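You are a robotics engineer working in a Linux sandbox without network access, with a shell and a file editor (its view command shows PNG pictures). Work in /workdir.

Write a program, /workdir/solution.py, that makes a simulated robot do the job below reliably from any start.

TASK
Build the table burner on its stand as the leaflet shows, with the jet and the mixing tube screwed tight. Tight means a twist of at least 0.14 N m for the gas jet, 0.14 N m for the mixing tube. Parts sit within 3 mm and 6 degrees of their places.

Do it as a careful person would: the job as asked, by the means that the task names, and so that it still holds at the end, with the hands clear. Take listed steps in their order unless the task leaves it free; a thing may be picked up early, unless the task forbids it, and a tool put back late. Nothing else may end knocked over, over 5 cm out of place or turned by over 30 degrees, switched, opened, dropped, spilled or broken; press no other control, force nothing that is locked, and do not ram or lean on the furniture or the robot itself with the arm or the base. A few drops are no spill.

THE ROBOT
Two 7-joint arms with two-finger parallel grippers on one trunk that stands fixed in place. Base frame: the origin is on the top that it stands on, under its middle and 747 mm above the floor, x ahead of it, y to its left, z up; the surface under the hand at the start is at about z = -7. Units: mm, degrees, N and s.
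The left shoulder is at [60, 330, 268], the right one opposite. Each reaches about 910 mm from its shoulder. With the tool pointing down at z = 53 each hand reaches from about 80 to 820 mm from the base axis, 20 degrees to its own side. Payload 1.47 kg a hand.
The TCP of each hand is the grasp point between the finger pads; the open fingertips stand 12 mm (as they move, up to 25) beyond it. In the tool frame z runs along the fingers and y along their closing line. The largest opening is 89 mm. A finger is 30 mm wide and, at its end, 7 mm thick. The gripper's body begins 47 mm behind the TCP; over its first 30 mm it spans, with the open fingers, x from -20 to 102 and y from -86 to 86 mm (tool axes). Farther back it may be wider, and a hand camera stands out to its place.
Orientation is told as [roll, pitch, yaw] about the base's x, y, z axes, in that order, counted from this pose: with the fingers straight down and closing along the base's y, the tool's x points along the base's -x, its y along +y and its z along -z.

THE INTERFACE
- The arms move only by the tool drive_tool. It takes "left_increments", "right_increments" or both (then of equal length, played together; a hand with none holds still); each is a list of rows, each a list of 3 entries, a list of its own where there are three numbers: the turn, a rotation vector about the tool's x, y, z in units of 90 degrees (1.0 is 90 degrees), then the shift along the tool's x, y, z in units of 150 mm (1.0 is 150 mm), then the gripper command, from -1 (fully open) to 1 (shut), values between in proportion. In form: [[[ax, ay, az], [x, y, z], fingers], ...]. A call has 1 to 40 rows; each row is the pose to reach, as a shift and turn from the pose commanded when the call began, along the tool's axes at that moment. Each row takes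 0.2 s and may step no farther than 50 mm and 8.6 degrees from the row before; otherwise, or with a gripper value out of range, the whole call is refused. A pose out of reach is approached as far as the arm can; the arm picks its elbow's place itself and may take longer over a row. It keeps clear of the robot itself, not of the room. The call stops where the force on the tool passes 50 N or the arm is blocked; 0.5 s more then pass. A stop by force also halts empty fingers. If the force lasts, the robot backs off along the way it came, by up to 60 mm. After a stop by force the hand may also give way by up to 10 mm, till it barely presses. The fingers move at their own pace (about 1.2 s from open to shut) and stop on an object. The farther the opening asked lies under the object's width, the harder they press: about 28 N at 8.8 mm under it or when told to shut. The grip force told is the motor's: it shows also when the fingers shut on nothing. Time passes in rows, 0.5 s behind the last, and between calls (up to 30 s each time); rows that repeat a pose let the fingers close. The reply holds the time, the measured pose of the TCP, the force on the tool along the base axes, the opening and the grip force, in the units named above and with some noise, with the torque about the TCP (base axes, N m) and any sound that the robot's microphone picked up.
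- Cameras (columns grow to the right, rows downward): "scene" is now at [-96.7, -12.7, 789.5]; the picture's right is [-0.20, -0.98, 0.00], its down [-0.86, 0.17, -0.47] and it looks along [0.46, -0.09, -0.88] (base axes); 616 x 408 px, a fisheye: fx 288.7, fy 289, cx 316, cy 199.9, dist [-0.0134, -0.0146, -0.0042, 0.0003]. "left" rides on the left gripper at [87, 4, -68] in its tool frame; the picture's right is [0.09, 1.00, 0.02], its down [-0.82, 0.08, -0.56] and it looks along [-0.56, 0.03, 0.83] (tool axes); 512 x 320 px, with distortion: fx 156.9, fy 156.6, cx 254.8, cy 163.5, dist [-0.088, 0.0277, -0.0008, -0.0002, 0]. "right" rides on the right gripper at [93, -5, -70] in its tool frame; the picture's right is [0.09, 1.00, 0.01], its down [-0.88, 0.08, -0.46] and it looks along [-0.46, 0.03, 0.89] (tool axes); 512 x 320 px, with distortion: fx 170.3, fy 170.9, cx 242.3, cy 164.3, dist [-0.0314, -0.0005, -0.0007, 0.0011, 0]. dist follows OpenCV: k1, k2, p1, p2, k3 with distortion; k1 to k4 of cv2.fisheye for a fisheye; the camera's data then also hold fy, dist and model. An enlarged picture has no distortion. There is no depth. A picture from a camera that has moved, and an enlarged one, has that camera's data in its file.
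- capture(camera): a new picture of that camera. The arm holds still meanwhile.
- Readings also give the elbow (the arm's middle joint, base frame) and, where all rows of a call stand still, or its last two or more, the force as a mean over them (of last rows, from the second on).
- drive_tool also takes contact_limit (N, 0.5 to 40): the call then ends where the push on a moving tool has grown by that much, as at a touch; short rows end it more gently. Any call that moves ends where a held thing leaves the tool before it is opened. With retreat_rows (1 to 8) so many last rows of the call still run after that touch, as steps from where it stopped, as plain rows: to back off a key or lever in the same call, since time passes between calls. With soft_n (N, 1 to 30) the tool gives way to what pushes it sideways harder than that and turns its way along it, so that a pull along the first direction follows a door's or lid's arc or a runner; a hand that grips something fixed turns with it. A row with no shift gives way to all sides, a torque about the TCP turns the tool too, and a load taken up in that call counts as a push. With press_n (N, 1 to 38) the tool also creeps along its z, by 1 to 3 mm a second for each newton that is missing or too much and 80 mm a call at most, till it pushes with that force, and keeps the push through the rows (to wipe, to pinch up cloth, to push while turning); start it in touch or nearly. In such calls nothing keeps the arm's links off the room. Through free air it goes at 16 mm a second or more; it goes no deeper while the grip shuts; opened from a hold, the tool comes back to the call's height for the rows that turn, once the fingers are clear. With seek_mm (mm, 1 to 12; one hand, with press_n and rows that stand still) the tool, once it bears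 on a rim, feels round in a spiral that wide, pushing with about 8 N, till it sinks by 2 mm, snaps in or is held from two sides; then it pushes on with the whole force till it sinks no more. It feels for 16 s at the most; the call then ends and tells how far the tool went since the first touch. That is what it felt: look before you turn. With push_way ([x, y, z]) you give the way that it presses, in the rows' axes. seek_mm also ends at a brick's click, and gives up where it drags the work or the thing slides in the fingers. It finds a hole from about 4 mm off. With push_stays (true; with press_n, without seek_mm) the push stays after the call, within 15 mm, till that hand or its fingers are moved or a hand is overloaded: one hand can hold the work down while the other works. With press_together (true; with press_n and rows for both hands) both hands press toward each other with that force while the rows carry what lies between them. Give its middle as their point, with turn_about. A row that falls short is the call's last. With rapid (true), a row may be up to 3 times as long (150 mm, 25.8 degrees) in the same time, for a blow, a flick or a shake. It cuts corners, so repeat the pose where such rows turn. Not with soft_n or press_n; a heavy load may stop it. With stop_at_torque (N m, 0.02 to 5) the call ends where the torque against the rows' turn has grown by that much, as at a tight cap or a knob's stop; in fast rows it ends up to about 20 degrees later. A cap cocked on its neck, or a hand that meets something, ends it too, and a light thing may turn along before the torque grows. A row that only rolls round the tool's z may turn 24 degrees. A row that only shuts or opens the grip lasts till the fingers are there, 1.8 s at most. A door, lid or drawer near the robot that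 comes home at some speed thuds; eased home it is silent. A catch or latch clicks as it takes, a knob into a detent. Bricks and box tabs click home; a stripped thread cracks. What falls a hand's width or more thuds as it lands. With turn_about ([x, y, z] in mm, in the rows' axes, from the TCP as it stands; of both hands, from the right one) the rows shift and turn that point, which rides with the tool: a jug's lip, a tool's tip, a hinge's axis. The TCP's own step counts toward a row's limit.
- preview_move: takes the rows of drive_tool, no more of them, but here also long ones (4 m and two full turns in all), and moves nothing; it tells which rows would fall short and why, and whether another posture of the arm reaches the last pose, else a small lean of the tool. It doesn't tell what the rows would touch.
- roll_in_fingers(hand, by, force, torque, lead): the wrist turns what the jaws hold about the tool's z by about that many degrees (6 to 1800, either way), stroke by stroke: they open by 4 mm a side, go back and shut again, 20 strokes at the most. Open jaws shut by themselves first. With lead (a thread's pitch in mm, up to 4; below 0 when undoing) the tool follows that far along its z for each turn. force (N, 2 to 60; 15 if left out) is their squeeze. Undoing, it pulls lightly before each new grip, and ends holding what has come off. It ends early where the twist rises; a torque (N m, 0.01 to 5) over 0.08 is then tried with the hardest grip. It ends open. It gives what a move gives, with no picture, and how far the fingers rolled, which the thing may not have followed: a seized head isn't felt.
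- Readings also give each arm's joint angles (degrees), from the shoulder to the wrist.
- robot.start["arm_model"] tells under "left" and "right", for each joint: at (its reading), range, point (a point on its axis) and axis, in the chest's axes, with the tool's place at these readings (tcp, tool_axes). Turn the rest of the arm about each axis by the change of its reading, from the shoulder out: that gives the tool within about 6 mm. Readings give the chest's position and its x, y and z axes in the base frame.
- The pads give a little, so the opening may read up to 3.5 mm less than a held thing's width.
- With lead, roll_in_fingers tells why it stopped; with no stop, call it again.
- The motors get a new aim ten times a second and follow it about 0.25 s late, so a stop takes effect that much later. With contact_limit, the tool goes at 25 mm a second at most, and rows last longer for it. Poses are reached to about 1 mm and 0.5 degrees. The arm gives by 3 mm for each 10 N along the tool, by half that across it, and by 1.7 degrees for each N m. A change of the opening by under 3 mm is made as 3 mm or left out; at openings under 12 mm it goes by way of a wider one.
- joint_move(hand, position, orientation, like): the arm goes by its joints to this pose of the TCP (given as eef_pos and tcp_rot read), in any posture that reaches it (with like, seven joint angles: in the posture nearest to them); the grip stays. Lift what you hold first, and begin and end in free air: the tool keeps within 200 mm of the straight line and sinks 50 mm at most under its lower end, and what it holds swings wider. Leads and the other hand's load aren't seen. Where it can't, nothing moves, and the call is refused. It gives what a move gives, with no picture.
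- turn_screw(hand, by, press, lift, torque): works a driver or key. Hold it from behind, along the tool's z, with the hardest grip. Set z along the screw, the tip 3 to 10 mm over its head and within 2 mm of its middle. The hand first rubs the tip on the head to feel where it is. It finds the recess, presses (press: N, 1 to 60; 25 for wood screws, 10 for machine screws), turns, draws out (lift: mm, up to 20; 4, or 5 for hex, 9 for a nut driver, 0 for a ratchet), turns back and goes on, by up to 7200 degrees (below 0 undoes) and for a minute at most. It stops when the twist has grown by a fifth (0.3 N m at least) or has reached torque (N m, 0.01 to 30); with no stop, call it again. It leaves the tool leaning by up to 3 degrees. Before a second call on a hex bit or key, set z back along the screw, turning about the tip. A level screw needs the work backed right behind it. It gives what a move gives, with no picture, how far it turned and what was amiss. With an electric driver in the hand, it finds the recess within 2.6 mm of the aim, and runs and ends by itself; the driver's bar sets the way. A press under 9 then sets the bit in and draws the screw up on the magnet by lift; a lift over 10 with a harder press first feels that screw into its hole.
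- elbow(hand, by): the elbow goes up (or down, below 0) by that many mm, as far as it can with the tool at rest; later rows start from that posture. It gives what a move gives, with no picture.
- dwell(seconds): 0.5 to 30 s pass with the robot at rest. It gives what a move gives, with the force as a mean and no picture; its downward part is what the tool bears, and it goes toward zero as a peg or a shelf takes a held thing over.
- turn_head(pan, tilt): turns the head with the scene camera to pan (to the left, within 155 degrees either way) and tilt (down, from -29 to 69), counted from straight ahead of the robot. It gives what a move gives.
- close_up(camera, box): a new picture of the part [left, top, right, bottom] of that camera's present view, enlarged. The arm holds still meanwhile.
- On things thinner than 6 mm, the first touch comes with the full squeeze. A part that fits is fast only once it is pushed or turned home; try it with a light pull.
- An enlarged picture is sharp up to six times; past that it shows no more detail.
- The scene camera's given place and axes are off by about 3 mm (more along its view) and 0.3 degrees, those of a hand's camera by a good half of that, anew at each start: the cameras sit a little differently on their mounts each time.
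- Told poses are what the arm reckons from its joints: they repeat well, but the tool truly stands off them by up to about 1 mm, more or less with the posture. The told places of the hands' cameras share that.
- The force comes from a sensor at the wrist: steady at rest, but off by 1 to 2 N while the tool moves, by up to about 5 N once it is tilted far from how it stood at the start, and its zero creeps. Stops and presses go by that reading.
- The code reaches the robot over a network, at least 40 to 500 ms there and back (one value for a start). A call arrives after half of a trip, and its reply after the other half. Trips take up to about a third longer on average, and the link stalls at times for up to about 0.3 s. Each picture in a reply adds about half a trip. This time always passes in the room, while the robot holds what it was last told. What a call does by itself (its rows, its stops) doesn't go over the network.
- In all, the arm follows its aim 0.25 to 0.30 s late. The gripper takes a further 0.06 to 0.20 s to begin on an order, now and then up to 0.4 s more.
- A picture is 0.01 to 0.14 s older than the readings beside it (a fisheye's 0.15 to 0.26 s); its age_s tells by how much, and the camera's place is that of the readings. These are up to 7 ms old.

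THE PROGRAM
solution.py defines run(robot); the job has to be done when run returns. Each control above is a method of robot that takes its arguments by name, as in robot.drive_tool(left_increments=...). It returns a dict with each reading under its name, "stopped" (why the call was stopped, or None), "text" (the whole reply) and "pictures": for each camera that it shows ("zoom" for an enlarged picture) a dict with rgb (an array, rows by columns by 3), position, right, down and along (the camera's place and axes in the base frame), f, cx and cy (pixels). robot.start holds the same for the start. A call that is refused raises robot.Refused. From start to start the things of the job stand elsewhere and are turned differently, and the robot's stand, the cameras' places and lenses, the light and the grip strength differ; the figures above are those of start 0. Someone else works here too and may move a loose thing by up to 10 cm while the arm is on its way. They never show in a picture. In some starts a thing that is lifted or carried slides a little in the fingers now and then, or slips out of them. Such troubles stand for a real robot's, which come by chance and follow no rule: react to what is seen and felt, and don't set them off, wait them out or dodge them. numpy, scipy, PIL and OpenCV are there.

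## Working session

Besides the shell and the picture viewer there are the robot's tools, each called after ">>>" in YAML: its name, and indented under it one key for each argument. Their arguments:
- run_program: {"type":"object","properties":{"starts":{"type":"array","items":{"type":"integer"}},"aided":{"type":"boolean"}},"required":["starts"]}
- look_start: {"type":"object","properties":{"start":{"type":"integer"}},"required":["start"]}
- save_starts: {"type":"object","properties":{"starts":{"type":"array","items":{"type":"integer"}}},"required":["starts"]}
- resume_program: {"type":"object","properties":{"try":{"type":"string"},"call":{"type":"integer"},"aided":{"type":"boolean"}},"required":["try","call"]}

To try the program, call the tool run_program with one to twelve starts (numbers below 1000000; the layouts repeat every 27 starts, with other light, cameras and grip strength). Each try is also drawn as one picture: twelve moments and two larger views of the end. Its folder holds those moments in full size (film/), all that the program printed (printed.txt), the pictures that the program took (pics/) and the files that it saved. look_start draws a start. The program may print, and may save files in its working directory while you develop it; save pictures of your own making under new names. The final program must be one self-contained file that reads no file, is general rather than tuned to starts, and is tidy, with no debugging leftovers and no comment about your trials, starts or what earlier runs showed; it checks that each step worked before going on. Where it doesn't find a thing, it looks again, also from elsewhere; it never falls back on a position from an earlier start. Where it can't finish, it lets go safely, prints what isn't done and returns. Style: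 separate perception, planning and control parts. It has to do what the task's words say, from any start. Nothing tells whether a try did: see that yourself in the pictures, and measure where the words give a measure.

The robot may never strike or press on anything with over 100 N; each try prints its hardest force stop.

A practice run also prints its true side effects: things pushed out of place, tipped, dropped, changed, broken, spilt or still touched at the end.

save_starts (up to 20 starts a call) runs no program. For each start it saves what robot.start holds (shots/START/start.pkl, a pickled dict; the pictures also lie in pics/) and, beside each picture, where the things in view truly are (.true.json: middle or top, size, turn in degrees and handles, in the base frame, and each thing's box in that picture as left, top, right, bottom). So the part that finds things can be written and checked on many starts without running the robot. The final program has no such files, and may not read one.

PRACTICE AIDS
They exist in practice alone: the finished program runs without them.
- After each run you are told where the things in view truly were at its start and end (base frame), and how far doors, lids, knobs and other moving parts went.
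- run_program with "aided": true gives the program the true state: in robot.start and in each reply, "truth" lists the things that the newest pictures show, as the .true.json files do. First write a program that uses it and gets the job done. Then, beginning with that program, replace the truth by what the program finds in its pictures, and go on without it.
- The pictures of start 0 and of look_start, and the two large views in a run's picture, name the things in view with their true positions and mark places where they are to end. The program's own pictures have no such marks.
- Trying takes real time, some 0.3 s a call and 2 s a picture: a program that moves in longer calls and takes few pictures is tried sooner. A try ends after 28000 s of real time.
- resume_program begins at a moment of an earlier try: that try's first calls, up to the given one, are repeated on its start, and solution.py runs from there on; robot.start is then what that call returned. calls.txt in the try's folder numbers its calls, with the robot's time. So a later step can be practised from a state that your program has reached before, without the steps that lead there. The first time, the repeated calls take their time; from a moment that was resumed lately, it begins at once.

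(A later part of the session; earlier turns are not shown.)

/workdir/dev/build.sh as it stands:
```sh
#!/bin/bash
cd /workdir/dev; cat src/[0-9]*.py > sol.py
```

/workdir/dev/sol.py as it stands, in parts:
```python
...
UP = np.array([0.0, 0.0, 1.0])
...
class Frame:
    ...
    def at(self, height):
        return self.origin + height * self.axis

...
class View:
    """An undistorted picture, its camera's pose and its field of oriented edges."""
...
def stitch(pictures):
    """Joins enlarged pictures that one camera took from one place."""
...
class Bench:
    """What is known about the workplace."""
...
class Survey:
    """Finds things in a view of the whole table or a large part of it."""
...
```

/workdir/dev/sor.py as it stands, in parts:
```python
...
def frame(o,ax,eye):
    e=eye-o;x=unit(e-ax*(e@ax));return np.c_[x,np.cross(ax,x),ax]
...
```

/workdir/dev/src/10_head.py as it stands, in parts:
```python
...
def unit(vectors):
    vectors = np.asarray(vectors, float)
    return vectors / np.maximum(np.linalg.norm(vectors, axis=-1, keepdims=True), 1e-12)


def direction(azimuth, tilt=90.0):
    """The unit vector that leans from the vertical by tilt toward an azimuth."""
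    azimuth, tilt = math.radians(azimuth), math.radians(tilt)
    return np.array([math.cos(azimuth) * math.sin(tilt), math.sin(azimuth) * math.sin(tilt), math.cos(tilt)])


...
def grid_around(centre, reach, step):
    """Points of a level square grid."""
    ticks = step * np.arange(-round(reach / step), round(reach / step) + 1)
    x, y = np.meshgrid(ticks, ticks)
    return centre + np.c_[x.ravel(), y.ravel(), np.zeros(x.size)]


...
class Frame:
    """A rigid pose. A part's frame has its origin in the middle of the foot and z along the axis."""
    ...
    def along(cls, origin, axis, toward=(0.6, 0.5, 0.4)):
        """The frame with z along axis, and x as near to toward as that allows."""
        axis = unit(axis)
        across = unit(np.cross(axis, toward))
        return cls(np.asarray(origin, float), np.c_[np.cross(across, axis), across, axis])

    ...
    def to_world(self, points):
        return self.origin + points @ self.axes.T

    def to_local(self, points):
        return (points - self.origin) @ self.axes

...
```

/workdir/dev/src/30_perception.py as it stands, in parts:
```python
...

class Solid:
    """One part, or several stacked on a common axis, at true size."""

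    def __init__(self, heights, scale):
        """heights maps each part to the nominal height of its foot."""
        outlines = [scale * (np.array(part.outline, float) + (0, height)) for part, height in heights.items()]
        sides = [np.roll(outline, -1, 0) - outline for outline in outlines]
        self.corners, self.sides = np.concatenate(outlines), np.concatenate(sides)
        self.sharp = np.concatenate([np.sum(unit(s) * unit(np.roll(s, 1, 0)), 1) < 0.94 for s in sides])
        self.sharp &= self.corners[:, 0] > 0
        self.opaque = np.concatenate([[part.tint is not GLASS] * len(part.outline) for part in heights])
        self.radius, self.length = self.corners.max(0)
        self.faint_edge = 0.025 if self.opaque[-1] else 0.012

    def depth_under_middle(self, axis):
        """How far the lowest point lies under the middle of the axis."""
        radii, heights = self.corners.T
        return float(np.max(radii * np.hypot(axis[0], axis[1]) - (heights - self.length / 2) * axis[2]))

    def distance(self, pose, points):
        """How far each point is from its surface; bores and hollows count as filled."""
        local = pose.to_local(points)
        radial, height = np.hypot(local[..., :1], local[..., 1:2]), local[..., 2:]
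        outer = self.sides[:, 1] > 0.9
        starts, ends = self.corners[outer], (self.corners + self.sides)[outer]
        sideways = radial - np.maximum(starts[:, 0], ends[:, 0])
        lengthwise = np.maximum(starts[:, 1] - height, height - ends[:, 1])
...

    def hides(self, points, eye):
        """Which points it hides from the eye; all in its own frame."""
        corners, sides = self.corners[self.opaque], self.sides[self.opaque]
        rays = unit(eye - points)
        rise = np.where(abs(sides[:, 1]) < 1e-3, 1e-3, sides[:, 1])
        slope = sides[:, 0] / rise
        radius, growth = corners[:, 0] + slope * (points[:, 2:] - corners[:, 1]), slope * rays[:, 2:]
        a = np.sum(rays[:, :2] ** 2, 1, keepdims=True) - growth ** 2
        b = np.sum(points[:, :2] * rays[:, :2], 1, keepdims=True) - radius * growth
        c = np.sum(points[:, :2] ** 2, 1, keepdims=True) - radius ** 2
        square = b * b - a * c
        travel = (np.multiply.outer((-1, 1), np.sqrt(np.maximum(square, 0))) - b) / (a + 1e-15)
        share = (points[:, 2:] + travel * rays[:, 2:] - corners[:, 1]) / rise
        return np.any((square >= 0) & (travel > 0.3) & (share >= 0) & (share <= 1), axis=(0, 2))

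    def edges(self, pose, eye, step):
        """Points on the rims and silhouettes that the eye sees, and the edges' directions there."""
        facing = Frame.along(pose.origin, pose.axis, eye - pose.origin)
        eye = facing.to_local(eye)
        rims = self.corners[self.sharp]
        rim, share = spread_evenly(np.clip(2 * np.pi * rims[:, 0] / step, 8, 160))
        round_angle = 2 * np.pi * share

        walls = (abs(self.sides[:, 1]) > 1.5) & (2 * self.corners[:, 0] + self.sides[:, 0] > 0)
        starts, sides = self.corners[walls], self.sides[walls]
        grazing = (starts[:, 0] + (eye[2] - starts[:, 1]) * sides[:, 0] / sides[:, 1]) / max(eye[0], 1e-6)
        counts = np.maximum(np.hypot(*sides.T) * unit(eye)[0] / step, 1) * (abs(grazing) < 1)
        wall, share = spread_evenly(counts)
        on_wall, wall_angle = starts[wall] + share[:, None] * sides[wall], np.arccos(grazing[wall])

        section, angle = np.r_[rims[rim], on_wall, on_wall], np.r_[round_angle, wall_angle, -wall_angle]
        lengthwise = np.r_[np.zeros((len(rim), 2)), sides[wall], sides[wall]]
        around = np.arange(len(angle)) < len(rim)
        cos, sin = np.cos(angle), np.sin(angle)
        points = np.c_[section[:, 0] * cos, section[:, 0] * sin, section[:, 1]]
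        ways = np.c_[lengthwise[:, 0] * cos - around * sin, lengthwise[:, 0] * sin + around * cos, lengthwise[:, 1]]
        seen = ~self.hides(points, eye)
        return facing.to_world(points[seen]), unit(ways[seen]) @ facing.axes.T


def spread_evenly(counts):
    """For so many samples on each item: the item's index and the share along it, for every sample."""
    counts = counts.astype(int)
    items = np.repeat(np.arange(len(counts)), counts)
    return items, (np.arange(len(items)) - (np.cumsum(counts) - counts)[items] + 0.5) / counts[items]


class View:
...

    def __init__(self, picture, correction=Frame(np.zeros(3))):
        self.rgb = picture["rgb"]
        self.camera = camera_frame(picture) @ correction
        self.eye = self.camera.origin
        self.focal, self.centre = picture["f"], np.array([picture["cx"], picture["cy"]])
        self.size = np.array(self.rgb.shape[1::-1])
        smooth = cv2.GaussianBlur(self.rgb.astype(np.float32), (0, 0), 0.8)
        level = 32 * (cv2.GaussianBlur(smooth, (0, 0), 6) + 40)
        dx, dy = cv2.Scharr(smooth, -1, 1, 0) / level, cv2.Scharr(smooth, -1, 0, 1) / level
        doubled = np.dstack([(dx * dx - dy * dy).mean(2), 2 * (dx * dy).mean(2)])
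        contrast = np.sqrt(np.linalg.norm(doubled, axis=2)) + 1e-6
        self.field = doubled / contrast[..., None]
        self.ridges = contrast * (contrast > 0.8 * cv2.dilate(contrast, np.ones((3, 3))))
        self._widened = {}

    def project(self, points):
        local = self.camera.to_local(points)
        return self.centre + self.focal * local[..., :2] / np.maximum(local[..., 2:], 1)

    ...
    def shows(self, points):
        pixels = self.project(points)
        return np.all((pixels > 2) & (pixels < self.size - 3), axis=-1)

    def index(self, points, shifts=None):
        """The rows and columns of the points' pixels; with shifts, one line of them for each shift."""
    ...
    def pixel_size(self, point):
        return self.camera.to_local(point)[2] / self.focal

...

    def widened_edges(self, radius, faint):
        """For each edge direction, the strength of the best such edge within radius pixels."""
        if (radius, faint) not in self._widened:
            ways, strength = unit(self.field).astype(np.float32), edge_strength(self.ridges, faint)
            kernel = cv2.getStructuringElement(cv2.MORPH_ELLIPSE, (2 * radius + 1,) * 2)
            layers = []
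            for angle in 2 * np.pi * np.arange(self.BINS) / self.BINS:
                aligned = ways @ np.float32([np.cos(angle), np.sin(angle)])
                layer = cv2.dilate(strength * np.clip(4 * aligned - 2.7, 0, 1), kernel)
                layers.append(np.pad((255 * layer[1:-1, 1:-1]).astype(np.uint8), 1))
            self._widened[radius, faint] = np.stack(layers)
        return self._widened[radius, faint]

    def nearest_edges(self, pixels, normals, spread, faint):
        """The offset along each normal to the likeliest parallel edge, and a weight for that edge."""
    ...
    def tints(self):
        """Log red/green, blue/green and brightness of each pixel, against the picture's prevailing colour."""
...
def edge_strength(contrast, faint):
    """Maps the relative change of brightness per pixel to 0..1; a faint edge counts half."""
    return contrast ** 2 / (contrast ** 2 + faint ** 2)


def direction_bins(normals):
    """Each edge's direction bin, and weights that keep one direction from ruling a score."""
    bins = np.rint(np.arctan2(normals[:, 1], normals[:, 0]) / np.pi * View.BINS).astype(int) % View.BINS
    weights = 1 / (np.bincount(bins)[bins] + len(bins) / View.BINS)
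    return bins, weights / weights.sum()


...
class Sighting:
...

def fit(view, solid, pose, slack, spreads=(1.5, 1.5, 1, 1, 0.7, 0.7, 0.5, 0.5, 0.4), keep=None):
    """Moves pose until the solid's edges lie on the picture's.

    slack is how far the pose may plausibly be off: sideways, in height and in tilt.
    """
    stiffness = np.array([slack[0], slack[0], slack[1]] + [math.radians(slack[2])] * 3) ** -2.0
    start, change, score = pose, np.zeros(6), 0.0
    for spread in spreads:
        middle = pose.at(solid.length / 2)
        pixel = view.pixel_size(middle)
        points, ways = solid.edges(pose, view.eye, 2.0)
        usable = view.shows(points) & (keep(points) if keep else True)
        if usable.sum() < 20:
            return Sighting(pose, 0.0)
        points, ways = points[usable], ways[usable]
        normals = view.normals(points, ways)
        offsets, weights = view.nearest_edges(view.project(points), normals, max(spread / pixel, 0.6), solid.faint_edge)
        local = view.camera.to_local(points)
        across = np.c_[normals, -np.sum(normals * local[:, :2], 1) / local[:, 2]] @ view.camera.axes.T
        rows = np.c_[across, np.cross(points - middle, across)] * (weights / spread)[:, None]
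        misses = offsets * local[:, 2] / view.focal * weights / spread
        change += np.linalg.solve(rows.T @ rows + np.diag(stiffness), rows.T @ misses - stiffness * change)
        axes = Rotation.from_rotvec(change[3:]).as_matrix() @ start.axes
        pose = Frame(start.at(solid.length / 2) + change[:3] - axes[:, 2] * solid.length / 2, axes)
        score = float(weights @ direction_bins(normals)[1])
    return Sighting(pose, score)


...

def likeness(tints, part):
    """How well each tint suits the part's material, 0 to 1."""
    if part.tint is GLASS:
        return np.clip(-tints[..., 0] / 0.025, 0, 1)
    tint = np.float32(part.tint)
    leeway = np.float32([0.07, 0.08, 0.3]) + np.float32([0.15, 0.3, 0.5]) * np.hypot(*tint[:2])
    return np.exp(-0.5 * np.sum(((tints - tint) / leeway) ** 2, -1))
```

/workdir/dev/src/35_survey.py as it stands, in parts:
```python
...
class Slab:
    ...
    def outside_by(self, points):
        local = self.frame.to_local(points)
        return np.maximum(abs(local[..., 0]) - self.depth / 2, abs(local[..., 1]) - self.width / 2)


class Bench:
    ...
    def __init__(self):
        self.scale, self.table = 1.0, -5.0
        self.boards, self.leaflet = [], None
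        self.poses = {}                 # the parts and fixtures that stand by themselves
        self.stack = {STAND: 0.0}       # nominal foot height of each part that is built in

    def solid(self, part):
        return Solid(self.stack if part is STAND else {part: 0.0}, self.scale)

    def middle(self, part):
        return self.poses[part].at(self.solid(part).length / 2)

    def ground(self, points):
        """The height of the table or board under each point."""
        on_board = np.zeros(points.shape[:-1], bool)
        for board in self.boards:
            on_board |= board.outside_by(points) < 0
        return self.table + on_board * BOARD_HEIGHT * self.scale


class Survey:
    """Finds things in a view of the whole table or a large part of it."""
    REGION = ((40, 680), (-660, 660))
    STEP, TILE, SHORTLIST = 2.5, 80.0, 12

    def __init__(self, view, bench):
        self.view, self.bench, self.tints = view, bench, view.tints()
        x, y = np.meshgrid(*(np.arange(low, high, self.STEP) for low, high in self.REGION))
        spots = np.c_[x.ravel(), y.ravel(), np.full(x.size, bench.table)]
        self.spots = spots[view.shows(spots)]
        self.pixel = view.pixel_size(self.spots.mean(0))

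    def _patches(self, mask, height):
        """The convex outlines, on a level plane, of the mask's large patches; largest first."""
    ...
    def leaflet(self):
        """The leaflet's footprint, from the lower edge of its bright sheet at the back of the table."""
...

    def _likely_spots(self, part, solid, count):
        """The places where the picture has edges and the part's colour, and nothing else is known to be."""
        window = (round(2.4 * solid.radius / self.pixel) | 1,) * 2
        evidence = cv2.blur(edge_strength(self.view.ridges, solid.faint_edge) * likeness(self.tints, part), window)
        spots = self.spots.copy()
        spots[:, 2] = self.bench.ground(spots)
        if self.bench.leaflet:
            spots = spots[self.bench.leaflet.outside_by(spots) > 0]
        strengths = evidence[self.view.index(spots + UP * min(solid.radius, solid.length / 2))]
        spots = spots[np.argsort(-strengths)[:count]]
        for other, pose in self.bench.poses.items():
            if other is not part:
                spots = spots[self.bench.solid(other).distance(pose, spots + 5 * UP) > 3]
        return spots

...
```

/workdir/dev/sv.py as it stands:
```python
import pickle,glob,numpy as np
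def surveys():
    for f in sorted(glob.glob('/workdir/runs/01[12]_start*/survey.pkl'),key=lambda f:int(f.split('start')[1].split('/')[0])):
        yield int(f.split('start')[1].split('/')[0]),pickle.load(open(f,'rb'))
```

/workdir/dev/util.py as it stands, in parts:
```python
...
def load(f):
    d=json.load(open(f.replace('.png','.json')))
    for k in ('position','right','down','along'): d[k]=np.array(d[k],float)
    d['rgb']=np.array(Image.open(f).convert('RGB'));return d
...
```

View /workdir/pics/a.png

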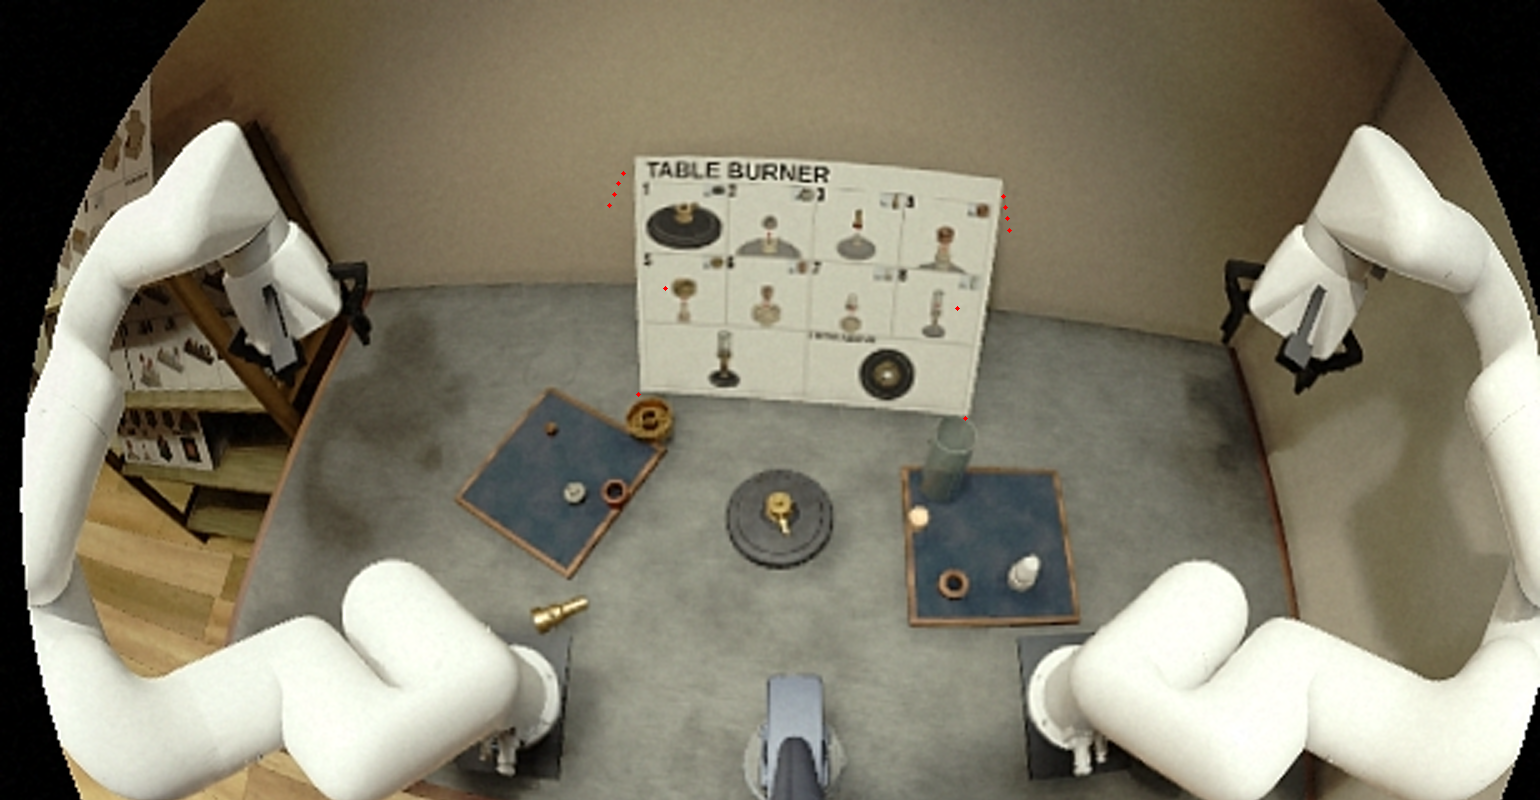

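```bash
cd /workdir/dev && cat > src/20_catalog.py <<'E'
# ----------------------------------------------------------------------------------------------
# Catalog: the parts at their nominal size. The true size is measured and applied as a scale.
# ----------------------------------------------------------------------------------------------

@dataclass(frozen=True, eq=False)
class Part:
    name: str
    tint: tuple             # log red/green, blue/green and brightness, against the table
    outline: tuple          # closed (radius, height) section of the solid of revolution
    tilts: tuple = ()       # tilts, other than upright, at which it can lie on the table or a board's edge
    bands: tuple = ()       # (radius, from height, to height) of the walls to hold; the first is for fitting
    host: "Part" = None     # the part whose top it has to meet first
    seat: float = 0.0       # height of its foot over the stand's foot, once it is home
    threaded: bool = False


BRASS, STEEL, COPPER, GLASS = (0.26, -0.6, -0.35), (0.01, 0.0, 0.27), (0.42, -0.3, -0.35), (-0.08, 0.0, -0.1)
CLAY, WHITE, WOOD, IRON = (0.1, -0.1, 0.38), (0.03, -0.01, 0.3), (0.28, -0.3, -0.25), (0.01, 0.06, -0.23)

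STAND = Part("burner stand", IRON,
             ((0, 0), (60.5, 0), (62, 2), (62, 11), (59, 14), (50, 15), (48, 17), (22, 19), (14, 24), (14, 26),
              (11, 28), (11, 40), (13, 41), (13, 44), (5, 44), (5, 51), (4, 52), (0, 52)))
JET = Part("gas jet", STEEL,
           ((5, 0), (12.2, 0), (13, 0.8), (13, 12.2), (12.2, 13), (6, 13), (6, 20), (5, 21), (0, 21), (0, 10),
            (5, 10)),
           tilts=(90, 132), bands=((13, 2.5, 12),), host=STAND, seat=44, threaded=True)
TUBE = Part("mixing tube", BRASS,
            ((6, 0), (14.2, 0), (15, 0.8), (15, 10.2), (14.2, 11), (11, 11), (11, 31), (8, 35), (8, 62.2),
             (7.2, 63), (6.3, 63)),
            tilts=(98, 80, 110), bands=((11, 14, 31), (8, 36, 62), (15, 1, 10)), host=JET, seat=57, threaded=True)
SHUTTER = Part("air shutter", COPPER,
               ((11.4, 0), (14.3, 0), (14.3, 15), (14.8, 15.5), (14.8, 19.4), (14.3, 20), (11.4, 20)),
               tilts=(90,), bands=((14.7, 4, 20),), host=TUBE, seat=68)
GALLERY = Part("pierced gallery", BRASS,
               ((8.4, 0), (11.5, 0), (11.5, 13), (27.8, 15.5), (27.8, 31.5), (29, 34), (27, 34), (25.4, 31),
                (25.4, 18), (11.5, 18), (11.5, 36), (10, 36), (9, 34.8)),
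               tilts=(45, 86, 180), bands=((28.9, 17, 34),), host=TUBE, seat=108)
HEAD = Part("clay burner head", CLAY,
            ((0, 0), (8, 0), (8.5, 0.7), (8.5, 10), (11, 10), (11, 24.7), (10, 26), (0, 26)),
            tilts=(90, 180), bands=((11, 12.5, 25),), host=GALLERY, seat=134)
MANTLE = Part("tall mantle", WHITE,
              ((11.5, 0), (15, 0), (15, 13), (13.5, 13), (13, 24.5), (11, 35.5), (8.6, 45.6), (0, 52), (0, 47),
               (11.5, 13)),
              tilts=(100,), bands=((15, 2.5, 13),), host=HEAD, seat=144)
CHIMNEY = Part("glass chimney", GLASS, ((22.3, 0), (24.8, 0), (24.8, 110), (22.3, 110)),
               tilts=(90,), bands=((24.8, 70, 108),), host=GALLERY, seat=126)
PEG = Part("board peg", WOOD, ((0, 0), (7.5, 0), (7.5, 11), (0, 11)))
RING = Part("board ring", WOOD, ((10, 0), (17, 0), (17, 8), (10, 8)))

BUILD_ORDER = (JET, TUBE, SHUTTER, GALLERY, HEAD, MANTLE, CHIMNEY)
BOARD_SIDE, BOARD_HEIGHT = 200.0, 10.0
LEAFLET_DEPTH, LEAFLET_HEIGHT = 0.458, 0.633        # as shares of its width
THREAD_PITCH = 1.5


E
python3 - <<'E'
s=open('src/30_perception.py').read()
a=s.index('class Solid:');b=s.index('    def depth_under_middle')
s=s[:a]+'''class Solid:
    """A part at its true size."""

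    def __init__(self, part, scale):
        self.corners = scale * np.array(part.outline, float)
        self.sides = np.roll(self.corners, -1, 0) - self.corners
        ways = unit(self.sides)
        self.sharp = (np.sum(ways * np.roll(ways, 1, 0), 1) < 0.94) & (self.corners[:, 0] > 0)
        self.radius, self.length = self.corners.max(0)
        self.opaque = part.tint is not GLASS
        self.faint_edge = 0.025 if self.opaque else 0.012

    def middle(self, pose):
        return pose.at(self.length / 2)

    def centred(self, middle, axis):
        return Frame.along(middle - axis * self.length / 2, axis)

'''+s[b:]
s=s.replace('''    def hides(self, points, eye):
        """Which points it hides from the eye; all in its own frame."""
        corners, sides = self.corners[self.opaque], self.sides[self.opaque]
        rays = unit(eye - points)
''','''    def hides(self, pose, points, eye):
        """Which points it hides from the eye: their rays are cut with the cone of each side."""
        corners, sides, points = self.corners, self.sides, pose.to_local(points)
        rays = unit(pose.to_local(eye) - points)
''').replace("return np.any((square >= 0)","return self.opaque & np.any((square >= 0)")
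s=s.replace('''        eye = facing.to_local(eye)
        rims''','''        eye_out, _, eye_up = facing.to_local(eye)
        rims''').replace("(eye[2] - starts[:, 1])","(eye_up - starts[:, 1])").replace("max(eye[0], 1e-6)","max(eye_out, 1e-6)").replace("unit(eye)[0] / step","unit((eye_out, eye_up))[0] / step")
s=s.replace('''        points = np.c_[section[:, 0] * cos, section[:, 0] * sin, section[:, 1]]
''','''        points = facing.to_world(np.c_[section[:, 0] * cos, section[:, 0] * sin, section[:, 1]])
''').replace('''        seen = ~self.hides(points, eye)
        return facing.to_world(points[seen]), unit''','''        seen = ~np.any([solid.hides(place, points, eye) for solid, place in ((self, pose), *screens)], axis=0)
        return points[seen], unit''').replace("def edges(self, pose, eye, step):","def edges(self, pose, eye, step, screens=()):").replace('''that the eye sees, and the edges' directions there."""''','''that the eye sees past the screens, and the edges' directions."""''')
s=s.replace("def __init__(self, picture, correction=Frame(np.zeros(3))):","def __init__(self, picture, correction=Frame(np.zeros(3))):")
a=s.index('def fit(');b=s.index('def likeness')
s=s[:a]+'''def fit(view, solid, pose, slack, screens=()):
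    """Moves pose until the solid's edges lie on the picture's.

    slack is how far the pose may plausibly be off: sideways, in height and in tilt.
    """
    stiffness = np.array([slack[0], slack[0], slack[1]] + [math.radians(slack[2])] * 3) ** -2.0
    start, change, score = pose, np.zeros(6), 0.0
    for spread in (1.5, 1.5, 1.0, 1.0, 0.7, 0.7, 0.5, 0.5, 0.4, 0.3):
        middle = solid.middle(pose)
        points, ways = solid.edges(pose, view.eye, 1.5, screens)
        shown = view.shows(points)
        if shown.sum() < max(20, len(shown) / 2):
            return Sighting(pose, 0.0)
        points, normals = points[shown], view.normals(points, ways)[shown]
        reach = max(spread / view.pixel_size(middle), 0.6)
        offsets, weights = view.nearest_edges(view.project(points), normals, reach, solid.faint_edge)
        local = view.camera.to_local(points)
        across = np.c_[normals, -np.sum(normals * local[:, :2], 1) / local[:, 2]] @ view.camera.axes.T
        rows = np.c_[across, np.cross(points - middle, across)] * (weights / spread)[:, None]
        misses = offsets * local[:, 2] / view.focal * weights / spread
        change += np.linalg.solve(rows.T @ rows + np.diag(stiffness), rows.T @ misses - stiffness * change)
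        pose = solid.centred(solid.middle(start) + change[:3], Rotation.from_rotvec(change[3:]).apply(start.axis))
        score = float(weights @ direction_bins(normals)[1])
    return Sighting(pose, score)


def scan(view, solid, axis, middles, step, screens=()):
    """The best two of many neighbouring places, step apart, by a rough edge score."""
    centre = middles.mean(0)
    points, ways = solid.edges(solid.centred(centre, axis), view.eye, solid.radius / 4, screens)
    bins, weights = direction_bins(view.normals(points, ways))
    layers = view.widened_edges(max(1, round(0.4 * step / view.pixel_size(centre))), solid.faint_edge)
    scores = layers[(bins, *view.index(points, middles - centre))] @ np.float32(weights / 255)
    return [(float(scores[k]), middles[k], axis) for k in np.argsort(-scores)[:2]]


def shortlist(solid, scanned, count):
    return [solid.centred(middle, axis) for _, middle, axis in sorted(scanned, key=lambda hit: -hit[0])[:count]]


def is_standing(pose):
    return abs(pose.axis[2]) > math.cos(math.radians(6))


def locate(view, solid, guess, reach, slack, screens=()):
    """Finds the solid near a guess. reach is how far to search: sideways, in height and in tilt."""
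    step = 2.0
    middle = solid.middle(guess)
    sight = (view.eye - middle) / (view.eye - middle)[2]
    rises = np.linspace(-reach[1], reach[1], 2 * round(reach[1] / 5) + 1)
    axes = [unit(guess.axes @ (np.radians(lean) + UP)) for lean in grid_around(np.zeros(3), reach[2], 6)]
    scanned = [hit for rise, axis in itertools.product(rises, axes)
               for hit in scan(view, solid, axis, grid_around(middle + rise * sight, reach[0], step), step, screens)]
    return max((fit(view, solid, pose, slack, screens) for pose in shortlist(solid, scanned, 5)),
               key=lambda sighting: sighting.score)


def calibrate(cameras, sights):
    """Solves for a hand camera's mounting error from several looks at one thing.

    sights are the thing's places in the cameras' told frames, as found with its nominal size.
    Returns the thing's place, its scale, the correction of the camera and the worst miss.
    """
    rows, values = [np.diag(1 / np.r_[[1e3] * 3, 0.1, [1.5] * 3, [0.003] * 3])], [np.r_[0, 0, 0, 10, np.zeros(6)]]
    for camera, sight in zip(cameras, sights):
        weight = np.diag([4.0, 4.0, 2.0]) @ Frame.along(sight, sight).axes.T
        rows.append(weight @ np.c_[camera.axes.T, -sight, -np.eye(3), np.cross(np.eye(3), sight)])
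        values.append(weight @ camera.axes.T @ camera.origin)
    solution = np.linalg.lstsq(np.concatenate(rows), np.concatenate(values), rcond=None)[0]
    miss = max(np.linalg.norm(row @ solution - value) / 4 for row, value in zip(rows[1:], values[1:]))
    return solution[:3], solution[3], Frame(solution[4:7], Rotation.from_rotvec(solution[7:]).as_matrix()), miss


'''+s[b:]
open('src/30_perception.py','w').write(s)

s=open('src/35_survey.py').read()
s=s.replace("""        self.poses = {}                 # the parts and fixtures that stand by themselves
        self.stack = {STAND: 0.0}       # nominal foot height of each part that is built in
""","""        self.poses = {}
""").replace("Solid(self.stack if part is STAND else {part: 0.0}, self.scale)","Solid(part, self.scale)").replace("self.poses[part].at(self.solid(part).length / 2)","self.solid(part).middle(self.poses[part])")
s=s.replace('''    def ground(self''','''    def others(self, *parts):
        """The solids and poses of all things but these."""
        return [(self.solid(other), pose) for other, pose in self.poses.items() if other not in parts]

    def ground(self''')
a=s.index('    def _likely_spots')
s=s[:a]+'''    def account_for(self, part, pose):
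        """Takes a found thing's edges out of later searches."""
        points, _ = self.bench.solid(part).edges(pose, self.view.eye, 3.0)
        self.view.ignore(points)

    def _likely_spots(self, part, solid, count):
        """The places round which the picture has the most edges in the part's colour."""
        window = (round(2.4 * solid.radius / self.pixel) | 1,) * 2
        evidence = cv2.blur(edge_strength(self.view.ridges, solid.faint_edge) * likeness(self.tints, part), window)
        spots = self.spots[self.bench.leaflet.outside_by(self.spots) > 0]
        spots[:, 2] = self.bench.ground(spots)
        strengths = evidence[self.view.index(spots + UP * min(solid.radius, solid.length / 2))]
        return spots[np.argsort(-strengths)[:count]]

    def check(self, part, pose):
        """Fits the part from a pose, and scores it by its edges and its colour."""
        solid = self.bench.solid(part)
        sighting = fit(self.view, solid, pose, (5, 0.5, 0.1 if is_standing(pose) else 8))
        middle = solid.middle(sighting.pose)
        points, _ = solid.edges(sighting.pose, self.view.eye, 2.0)
        tint = np.median(self.tints[self.view.index(middle + 0.85 * (points - middle))], axis=0)
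        return Sighting(sighting.pose, sighting.score * float(0.5 + 0.5 * likeness(tint, part)))

    def sightings(self, part, tilts):
        """The best matches for the part at any of the tilts."""
        solid = self.bench.solid(part)
        turns = round(solid.length * 0.5) + 18
        axes = [direction(360 * k / turns, tilt) for tilt in tilts for k in range(turns if tilt % 180 else 1)]
        spots = self._likely_spots(part, solid, 4000 if solid.opaque and len(axes) > 1 else 20000)
        tiles = np.floor(spots[:, :2] / self.TILE) @ (1, 1000)
        scanned = []
        for tile, axis in itertools.product(np.unique(tiles), axes):
            middles = spots[tiles == tile] + UP * solid.depth_under_middle(axis)
            scanned += scan(self.view, solid, axis, middles, self.STEP)
        return [self.check(part, pose) for pose in shortlist(solid, scanned, self.SHORTLIST)]


'''
open('src/35_survey.py','w').write(s)
s=open('src/30_perception.py').read()
s=s.replace('''    def widened_edges(''','''    def ignore(self, points):
        """Hides from scans all edges within the outline of the points."""
        mask = np.zeros(self.ridges.shape, np.uint8)
        cv2.fillConvexPoly(mask, cv2.convexHull(np.rint(self.project(points)).astype(np.int32)), 1)
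        self.ridges[cv2.dilate(mask, np.ones((3, 3))) > 0] = 0
        self._widened.clear()

    def widened_edges(''')
open('src/30_perception.py','w').write(s)
s=open('t3.py').read()
s=s.replace("        bad=[x","        S.account_for(part,b.poses[part])\n        bad=[x")
open('t3.py','w').write(s)
E
./build.sh; export OMP_NUM_THREADS=1 OPENBLAS_NUM_THREADS=1; (timeout 500 python3 -u t3.py 0 > o0.txt &  timeout 500 python3 -u t3.py 1 > o1.txt; wait); cat o0.txt o1.txt | grep -A2 -E "tube|chimney|jet|^    |Err"
```

```text
    mixing tube [3.   0.   0.29 0.36 3.64] [ 292.34 -305.14   36.27] [ 0.88 -0.37 -0.28] gt [370.   147.17  26.88] [-0.23 -0.94 -0.24]
burner stand [0.52 0.  ]
  true  [0.81 0.73 0.72 0.72 0.81 0.76 0.81 0.83 0.83 0.78 0.84]
--
mixing tube [0.34 3.69]
  true  [0.51 0.   0.32 0.58 0.46 0.36 0.44 0.6  0.6  0.64 0.46]
  false [0.21 0.29 0.28 0.33 0.35 0.28 0.31 0.41 0.32 0.24 0.28]
--
gas jet [0.31 1.5 ]
  true  [0.68 0.73 0.67 0.63 0.7  0.71 0.75 0.74 0.69 0.73 0.73]
  false [0.4  0.59 0.6  0.51 0.59 0.56 0.63 0.59 0.6  0.58 0.59]
--
glass chimney [0.34 6.51]
  true  [0.67 0.64 0.68 0.55 0.63 0.63 0.47 0.62 0.64 0.63 0.67]
  false [0.32 0.46 0.4  0.26 0.33 0.28 0.31 0.35 0.3  0.36 0.31]
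    mixing tube [4.   0.   0.35 0.33 3.99] [ 233.15 -281.64   35.38] [ 0.7  -0.67 -0.26] gt [323.95 130.07  14.96] [0.45 0.88 0.18]
    pierced gallery [53.    0.    0.53  0.4   1.5 ] [507.49 284.64  -5.71] [-0. -0.  1.] gt [499.4  280.71   5.13] [-0.  0.  1.]
    gas jet [53.    0.6   0.58  0.32  1.57] [321.94 209.44  18.96] [ 0.76  0.38 -0.53] gt [324.26 210.62   3.04] [-0. -0.  1.]
burner stand [0.52 0.  ]
  true  [0.78 0.79 0.75 0.74 0.79 0.77 0.71 0.65 0.82 0.75 0.7 ]
--
mixing tube [0.35 3.79]
  true  [0.65 0.   0.56 0.37 0.41 0.46 0.35 0.54 0.51 0.56 0.51]
  false [0.51 0.35 0.3  0.26 0.21 0.32 0.31 0.27 0.19 0.35 0.29]
--
gas jet [0.3  1.45]
  true  [0.65 0.73 0.71 0.6  0.69 0.72 0.66 0.67 0.75 0.59 0.6 ]
  false [0.51 0.56 0.57 0.55 0.59 0.6  0.57 0.54 0.6  0.39 0.58]
--
glass chimney [0.34 6.7 ]
  true  [0.68 0.6  0.4  0.6  0.39 0.6  0.35 0.36 0.66 0.6  0.64]
  false [0.32 0.25 0.2  0.42 0.21 0.28 0.26 0.12 0.29 0.29 0.27]
```

```bash
cd /workdir/dev && python3 - <<'E'
s=open('src/30_perception.py').read()
a=s.index('    def ignore(');b=s.index('    def widened_edges(')
s=s[:a]+'''    def attend(self, weights):
        """Sets how much the edge at each pixel counts in scans."""
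        self._attention, self._widened = weights, {}

'''+s[b:]
s=s.replace("        self._widened = {}\n","        self._attention, self._widened = 1.0, {}\n").replace("""            ways, strength = unit(self.field).astype(np.float32), edge_strength(self.ridges, faint)
""","""            ways = unit(self.field).astype(np.float32)
            strength = self._attention * edge_strength(self.ridges, faint)
""")
open('src/30_perception.py','w').write(s)
s=open('src/35_survey.py').read()
s=s.replace("""        self.view.ignore(points)
""","""        cv2.fillConvexPoly(self.unexplained, cv2.convexHull(np.int32(self.view.project(points) + 0.5)), 0)
""").replace("""        self.pixel = view.pixel_size(self.spots.mean(0))
""","""        self.pixel = view.pixel_size(self.spots.mean(0))
        self.unexplained = np.ones(view.ridges.shape, np.float32)
""")
s=s.replace('''    def _likely_spots(self, part, solid, count):
        """The places round which the picture has the most edges in the part's colour."""
        window = (round(2.4 * solid.radius / self.pixel) | 1,) * 2
        evidence = cv2.blur(edge_strength(self.view.ridges, solid.faint_edge) * likeness(self.tints, part), window)
''','''    def _likely_spots(self, solid, suited, count):
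        """The places round which the picture has the most edges on suited pixels."""
        window = (round(2.4 * solid.radius / self.pixel) | 1,) * 2
        evidence = cv2.blur(edge_strength(self.view.ridges, solid.faint_edge) * suited, window)
''').replace("""        spots = self._likely_spots(part, solid, 4000""","""        suited = np.float32(likeness(self.tints, part)) * self.unexplained
        self.view.attend(cv2.dilate(np.minimum(0.3 * self.unexplained + 1.5 * suited, 1), np.ones((3, 3))))
        spots = self._likely_spots(solid, suited, 4000""")
a=s.index("        scanned = []")
s=s[:a]+'''        scanned = []
        for tile in np.unique(tiles):
            hits = [hit for axis in axes for hit in
                    scan(self.view, solid, axis, spots[tiles == tile] + UP * solid.depth_under_middle(axis), self.STEP)]
            scanned += sorted(hits, key=lambda hit: -hit[0])[:self.SHORTLIST // 3]
        return [self.check(part, pose) for pose in shortlist(solid, scanned, self.SHORTLIST)]


'''
s=s.replace("80.0, 12","80.0, 18")
open('src/35_survey.py','w').write(s)
s=open('t3.py').read()
s=s.replace("<13 and","<16 and")
open('t3.py','w').write(s)
E
./build.sh; export OMP_NUM_THREADS=1 OPENBLAS_NUM_THREADS=1; (timeout 500 python3 -u t3.py 0 > o0.txt &  timeout 500 python3 -u t3.py 1 > o1.txt; wait); cat o0.txt o1.txt | grep -A2 -E "tube|chimney|head|^    |Err"
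```

```text
    mixing tube [3.   0.   0.29 0.4  3.61] [ 294.87 -300.64   38.85] [ 0.48 -0.8  -0.37] gt [370.   147.17  26.88] [-0.23 -0.94 -0.24]
burner stand [0.67 0.  ]
  true  [0.81 0.73 0.72 0.72 0.81 0.76 0.81 0.83 0.83 0.78 0.84]
--
mixing tube [0.39 3.69]
  true  [0.51 0.   0.45 0.58 0.46 0.38 0.44 0.6  0.6  0.64 0.46]
  false [0.21 0.29 0.28 0.35 0.33 0.28 0.31 0.41 0.32 0.24 0.31]
--
clay burner head [0.32 1.05]
  true  [0.72 0.73 0.68 0.7  0.77 0.62 0.67 0.74 0.65 0.65 0.72]
  false [0.48 0.49 0.43 0.44 0.47 0.43 0.45 0.46 0.39 0.34 0.49]
--
glass chimney [0.4 6.5]
  true  [0.67 0.64 0.68 0.55 0.63 0.63 0.47 0.62 0.64 0.64 0.67]
  false [0.29 0.46 0.4  0.25 0.34 0.28 0.29 0.26 0.3  0.27 0.31]
    gas jet [53.    0.6   0.58  0.35  1.57] [321.94 209.44  18.96] [ 0.76  0.38 -0.53] gt [324.26 210.62   3.04] [-0. -0.  1.]
burner stand [0.64 0.  ]
  true  [0.78 0.79 0.75 0.74 0.79 0.77 0.71 0.65 0.82 0.75 0.7 ]
--
mixing tube [0.39 3.75]
  true  [0.65 0.47 0.56 0.37 0.41 0.48 0.5  0.54 0.51 0.56 0.51]
  false [0.23 0.35 0.3  0.26 0.21 0.32 0.31 0.27 0.19 0.35 0.29]
--
clay burner head [0.32 1.03]
  true  [0.67 0.62 0.64 0.58 0.69 0.51 0.68 0.67 0.68 0.59 0.57]
  false [0.46 0.44 0.43 0.41 0.44 0.34 0.47 0.42 0.5  0.45 0.38]
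--
glass chimney [0.4  6.36]
  true  [0.68 0.6  0.4  0.6  0.39 0.6  0.35 0.36 0.65 0.6  0.64]
  false [0.3  0.25 0.26 0.42 0.21 0.25 0.18 0.24 0.3  0.29 0.26]
```

```bash
cd /workdir/dev && cat > dbg.py <<'E'
import numpy as np,cv2
from util import tile
def over(v,solid,pose,r=55,size=400,screens=(),pts=True):
    m=solid.middle(pose);c=v.project(m);h=r/v.pixel_size(m);k=size/2/h
    M=np.array([[k,0,size/2-k*c[0]],[0,k,size/2-k*c[1]]]);im=cv2.warpAffine((255*(v.rgb/255.)**.75).astype(np.uint8),M,(size,size),flags=cv2.INTER_CUBIC)
    if pts:
        for p in v.project(solid.edges(pose,v.eye,2,screens)[0]): cv2.circle(im,tuple(int(round(u)) for u in k*(p-c)+size/2),1,(0,255,0),-1)
    return im
E
python3 - <<'E'
from sol import *
from dbg import *
import pickle
GT=pickle.load(open('gt.pkl','rb'))
ims=[];im2=[]
for n in (3,8,11,10):
    s=pickle.load(open(f'../runs/011_start{n}/survey.pkl','rb'));v=View(stitch(s['z4']));T={t['name']:t for t in s['truth']}
    b=Bench();b.scale=T['burner stand']['size'][0]/124;S=Survey(v,b);so=b.solid(TUBE);p=Frame.along(*GT[n,TUBE.name])
    print(T[TUBE.name],S.check(TUBE,p).score,fit(v,so,p,(5,.5,8)).score)
    ims.append(over(v,so,p));im2.append(over(v,so,p,pts=False))
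tile(ims+im2,4,'../pics/a.png')
E
```

```text
{'name': 'mixing tube', 'centre': [361.0, 122.0, 19.0], 'size': [30.0, 30.0, 64.0], 'yaw': -155.0, 'tilt': 102, 'foot_top_z': [-6.0, 44.0]} 0.3801149565343322 0.4430923693108162
{'name': 'mixing tube', 'centre': [473.0, 291.0, 11.0], 'size': [29.0, 29.0, 61.0], 'yaw': -142.0, 'tilt': 98, 'foot_top_z': [-14.0, 35.0]} 0.3619399669734725 0.4162019619700488
{'name': 'mixing tube', 'centre': [384.0, 445.0, 15.0], 'size': [32.0, 32.0, 67.0], 'yaw': 179.0, 'tilt': 90, 'foot_top_z': [-5.0, 34.0]} 0.4125876233314867 0.4937580185314262
{'name': 'mixing tube', 'centre': [292.0, 330.0, 21.0], 'size': [32.0, 32.0, 67.0], 'yaw': -76.0, 'tilt': 98, 'foot_top_z': [0.0, 41.0]} 0.45756961711584215 0.47610373920961674
```

View /workdir/pics/a.png

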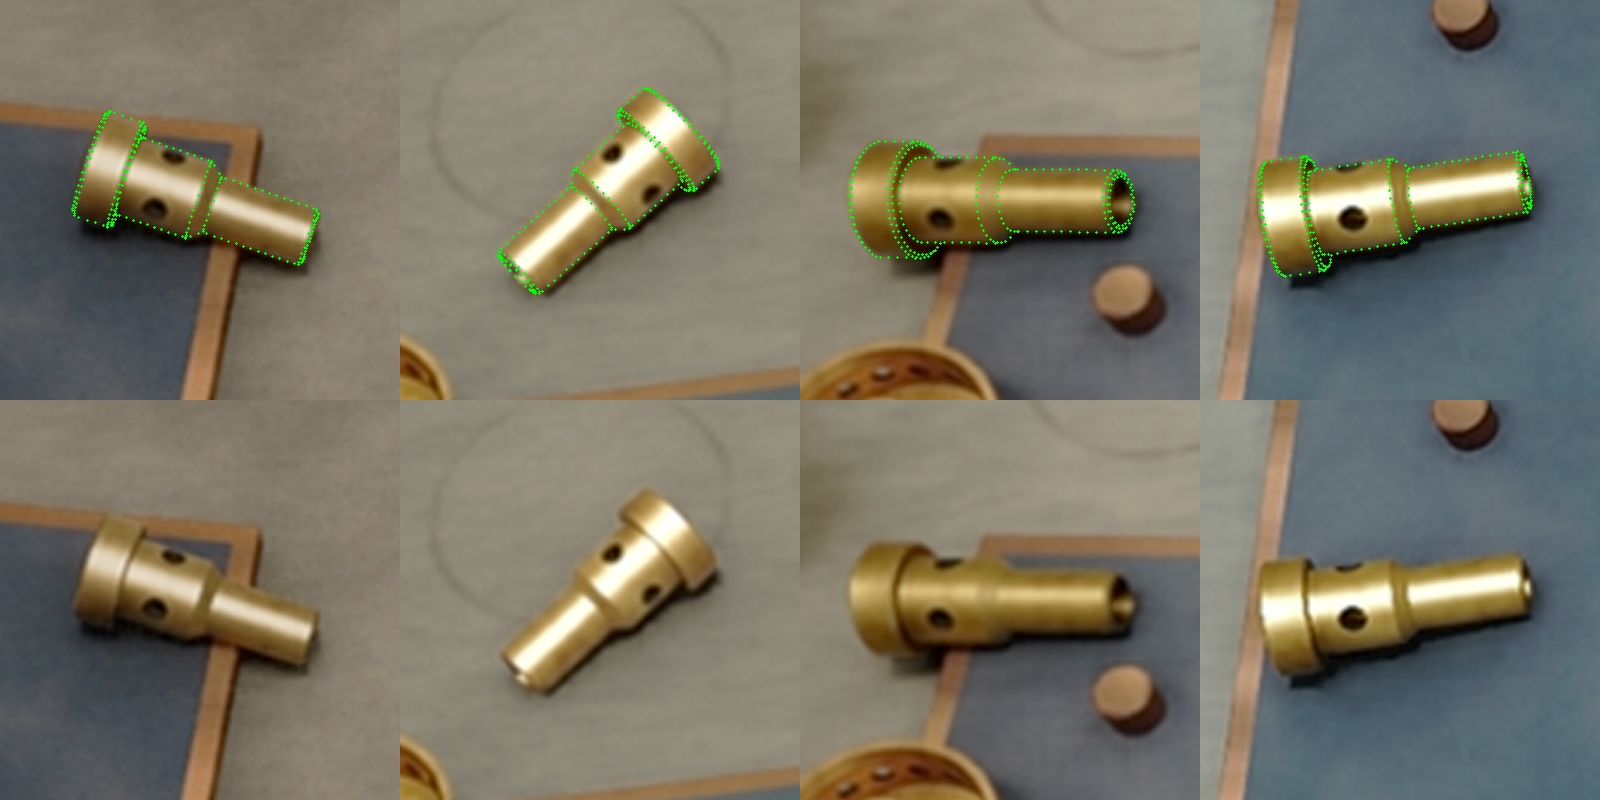

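```bash
cd /workdir/dev && python3 - <<'E'
s=open('src/30_perception.py').read()
s=s.replace("counts = np.maximum(np.hypot(*sides.T) * unit((eye_out, eye_up))[0] / step, 1) * (abs(grazing) < 1)\n        wall, share = spread_evenly(counts)","wall, share = spread_evenly(np.ceil(2 * np.hypot(*sides.T) / step) * (abs(grazing) < 1))")
s=s.replace("""        ways = np.c_[lengthwise[:, 0] * cos - around * sin, lengthwise[:, 0] * sin + around * cos, lengthwise[:, 1]]
""","""        ways = np.c_[lengthwise[:, 0] * cos - around * sin, lengthwise[:, 0] * sin + around * cos, lengthwise[:, 1]]
        ways = unit(ways) @ facing.axes.T

        foreshortening = np.linalg.norm(np.cross(ways, unit(points - eye)), axis=1)
        evenly = np.diff(np.floor(np.cumsum(foreshortening)), prepend=0) > 0
        points, ways = points[evenly], ways[evenly]
""").replace("return points[seen], unit(ways[seen]) @ facing.axes.T","return points[seen], ways[seen]")
open('src/30_perception.py','w').write(s)
E
./build.sh; export OMP_NUM_THREADS=1 OPENBLAS_NUM_THREADS=1; (timeout 500 python3 -u t3.py 0 > o0.txt &  timeout 500 python3 -u t3.py 1 > o1.txt; wait); cat o0.txt o1.txt | grep -A2 -E "tube|chimney|head|^    |Err"
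```

```text
mixing tube [0.44 4.12]
  true  [0.62 0.46 0.46 0.58 0.48 0.41 0.48 0.62 0.71 0.63 0.48]
  false [0.21 0.27 0.28 0.31 0.29 0.33 0.35 0.41 0.27 0.24 0.33]
--
clay burner head [0.34 1.11]
  true  [0.73 0.73 0.67 0.7  0.77 0.62 0.67 0.74 0.65 0.65 0.71]
  false [0.48 0.48 0.43 0.41 0.45 0.43 0.45 0.46 0.38 0.36 0.5 ]
--
glass chimney [0.49 7.98]
  true  [0.65 0.63 0.68 0.53 0.63 0.63 0.47 0.58 0.64 0.63 0.65]
  false [0.3  0.45 0.41 0.26 0.35 0.28 0.31 0.27 0.31 0.28 0.34]
    gas jet [53.    0.59  0.6   0.35  1.56] [322.03 209.4   18.98] [ 0.75  0.39 -0.54] gt [324.26 210.62   3.04] [-0. -0.  1.]
burner stand [0.64 0.  ]
  true  [0.77 0.79 0.75 0.74 0.79 0.77 0.71 0.65 0.82 0.75 0.7 ]
--
mixing tube [0.42 4.1 ]
  true  [0.64 0.5  0.57 0.48 0.51 0.39 0.55 0.54 0.51 0.56 0.52]
  false [0.22 0.33 0.33 0.24 0.22 0.34 0.26 0.25 0.31 0.31 0.19]
--
clay burner head [0.33 1.08]
  true  [0.65 0.61 0.63 0.59 0.69 0.53 0.67 0.66 0.68 0.58 0.57]
  false [0.46 0.44 0.43 0.39 0.44 0.33 0.48 0.4  0.51 0.45 0.39]
--
glass chimney [0.48 7.84]
  true  [0.67 0.6  0.41 0.57 0.43 0.59 0.43 0.38 0.63 0.6  0.63]
  false [0.3  0.27 0.27 0.42 0.21 0.26 0.16 0.29 0.28 0.36 0.3 ]
```

```bash
cd /workdir && grep -h -B1 -A1 -E "strokes" runs/*/printed.txt | cut -c1-330 | head -30; grep -h "would fall short" runs/*/printed.txt | cut -c1-400 | head -5
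```

```text
49.727744249483386 [52.4, 1.6, 0.3, 144.7, -0.3, 33.5, -126.8] fingers rolled: 540.0
strokes: 4 [('burner stand', [297.0, 18.0, 21.0], 103.0, 0, [-7.0, 49.0]), ('gas jet', [297.0, 18.0, 53.0], -7.0, 0, [42.0, 64.0])] 41.00129818916321
roll t=112.5 p=[297.7, 18.4, 68.7] rot=[-0.5, 0.2, 123.5] F=[0.3, -0.2, 0.0] T=[0.02, 0.05, -0.01] w=41.4 gf=0.0 stop=the twist at the wrist rose to the torque asked for
47.227744249483386 [38.5, 2.0, 14.2, 144.8, -1.8, 33.0, -2.2] fingers rolled: 471.0
strokes: 5
stopped: the twist at the wrist rose to the torque asked for [('burner stand', [297.0, 18.0, 21.0], 103.0, 0, [-7.0, 49.0]), ('gas jet', [297.0, 18.0, 51.0], -129.0, 0, [40.0, 62.0])] 50.87643265724182
--
47.12774424948338 [38.2, 2.0, 14.5, 144.9, -1.6, 32.9, -2.3] fingers rolled: 0.0
strokes: 2
stopped: the twist at the wrist rose to the torque asked for [('burner stand', [297.0, 18.0, 21.0], 103.0, 0, [-7.0, 49.0]), ('gas jet', [297.0, 18.0, 51.0], -129.0, 0, [40.0, 62.0])] 16.098538875579834
--
46.82774424948338 [37.9, 2.0, 14.8, 144.9, -1.4, 32.8, -2.6] fingers rolled: 1.0
strokes: 2
stopped: the twist at the wrist rose to the torque asked for [('burner stand', [297.0, 18.0, 21.0], 103.0, 0, [-7.0, 49.0]), ('gas jet', [297.0, 18.0, 51.0], -129.0, 0, [40.0, 62.0])] 14.32829213142395
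--
46.52774424948338 [37.7, 2.0, 14.9, 145.0, -1.2, 32.7, -2.9] fingers rolled: 1.0
strokes: 2
stopped: the twist at the wrist rose to the torque asked for [('burner stand', [297.0, 18.0, 21.0], 103.0, 0, [-7.0, 49.0]), ('gas jet', [297.0, 18.0, 51.0], -129.0, 0, [40.0, 62.0])] 15.143418788909912
(238, 385) -90 0.43 left hand would fall short: row 1, 2, 3 (row 1: joint 2, 7 at its end (1 is at the shoulder); short by 55.0 mm and 18.0 degrees; another posture of the arm reaches the last pose)
(168, 278) 0 0.4 left hand would fall short: row 1, 2, 3 (row 1: the arm would meet the robot's body; short by 47.0 mm and 0.0 degrees; no clear posture reaches the last pose from here; it does with the tool turned by [0.0, 30.0, 0.0] degrees about the base axes)
(168, 278) 90 0.49 left hand would fall short: row 1, 2, 3 (row 1: the arm would meet the robot's body; short by 41.0 mm and 12.0 degrees; no clear posture reaches the last pose from here)
(168, 278) -90 0.48 left hand would fall short: row 1, 2, 3 (row 1: the arm would meet the robot's body; short by 28.0 mm and 9.0 degrees; no clear posture reaches the last pose from here)
(168, 278) 179 0.63 left hand would fall short: row 2, 3 (row 2: the arm would meet the robot's body; short by 46.0 mm and 0.0 degrees; no clear posture reaches the last pose from here; it does with the tool turned by [15.0, 0.0, 0.0] degrees about the base axes)
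```

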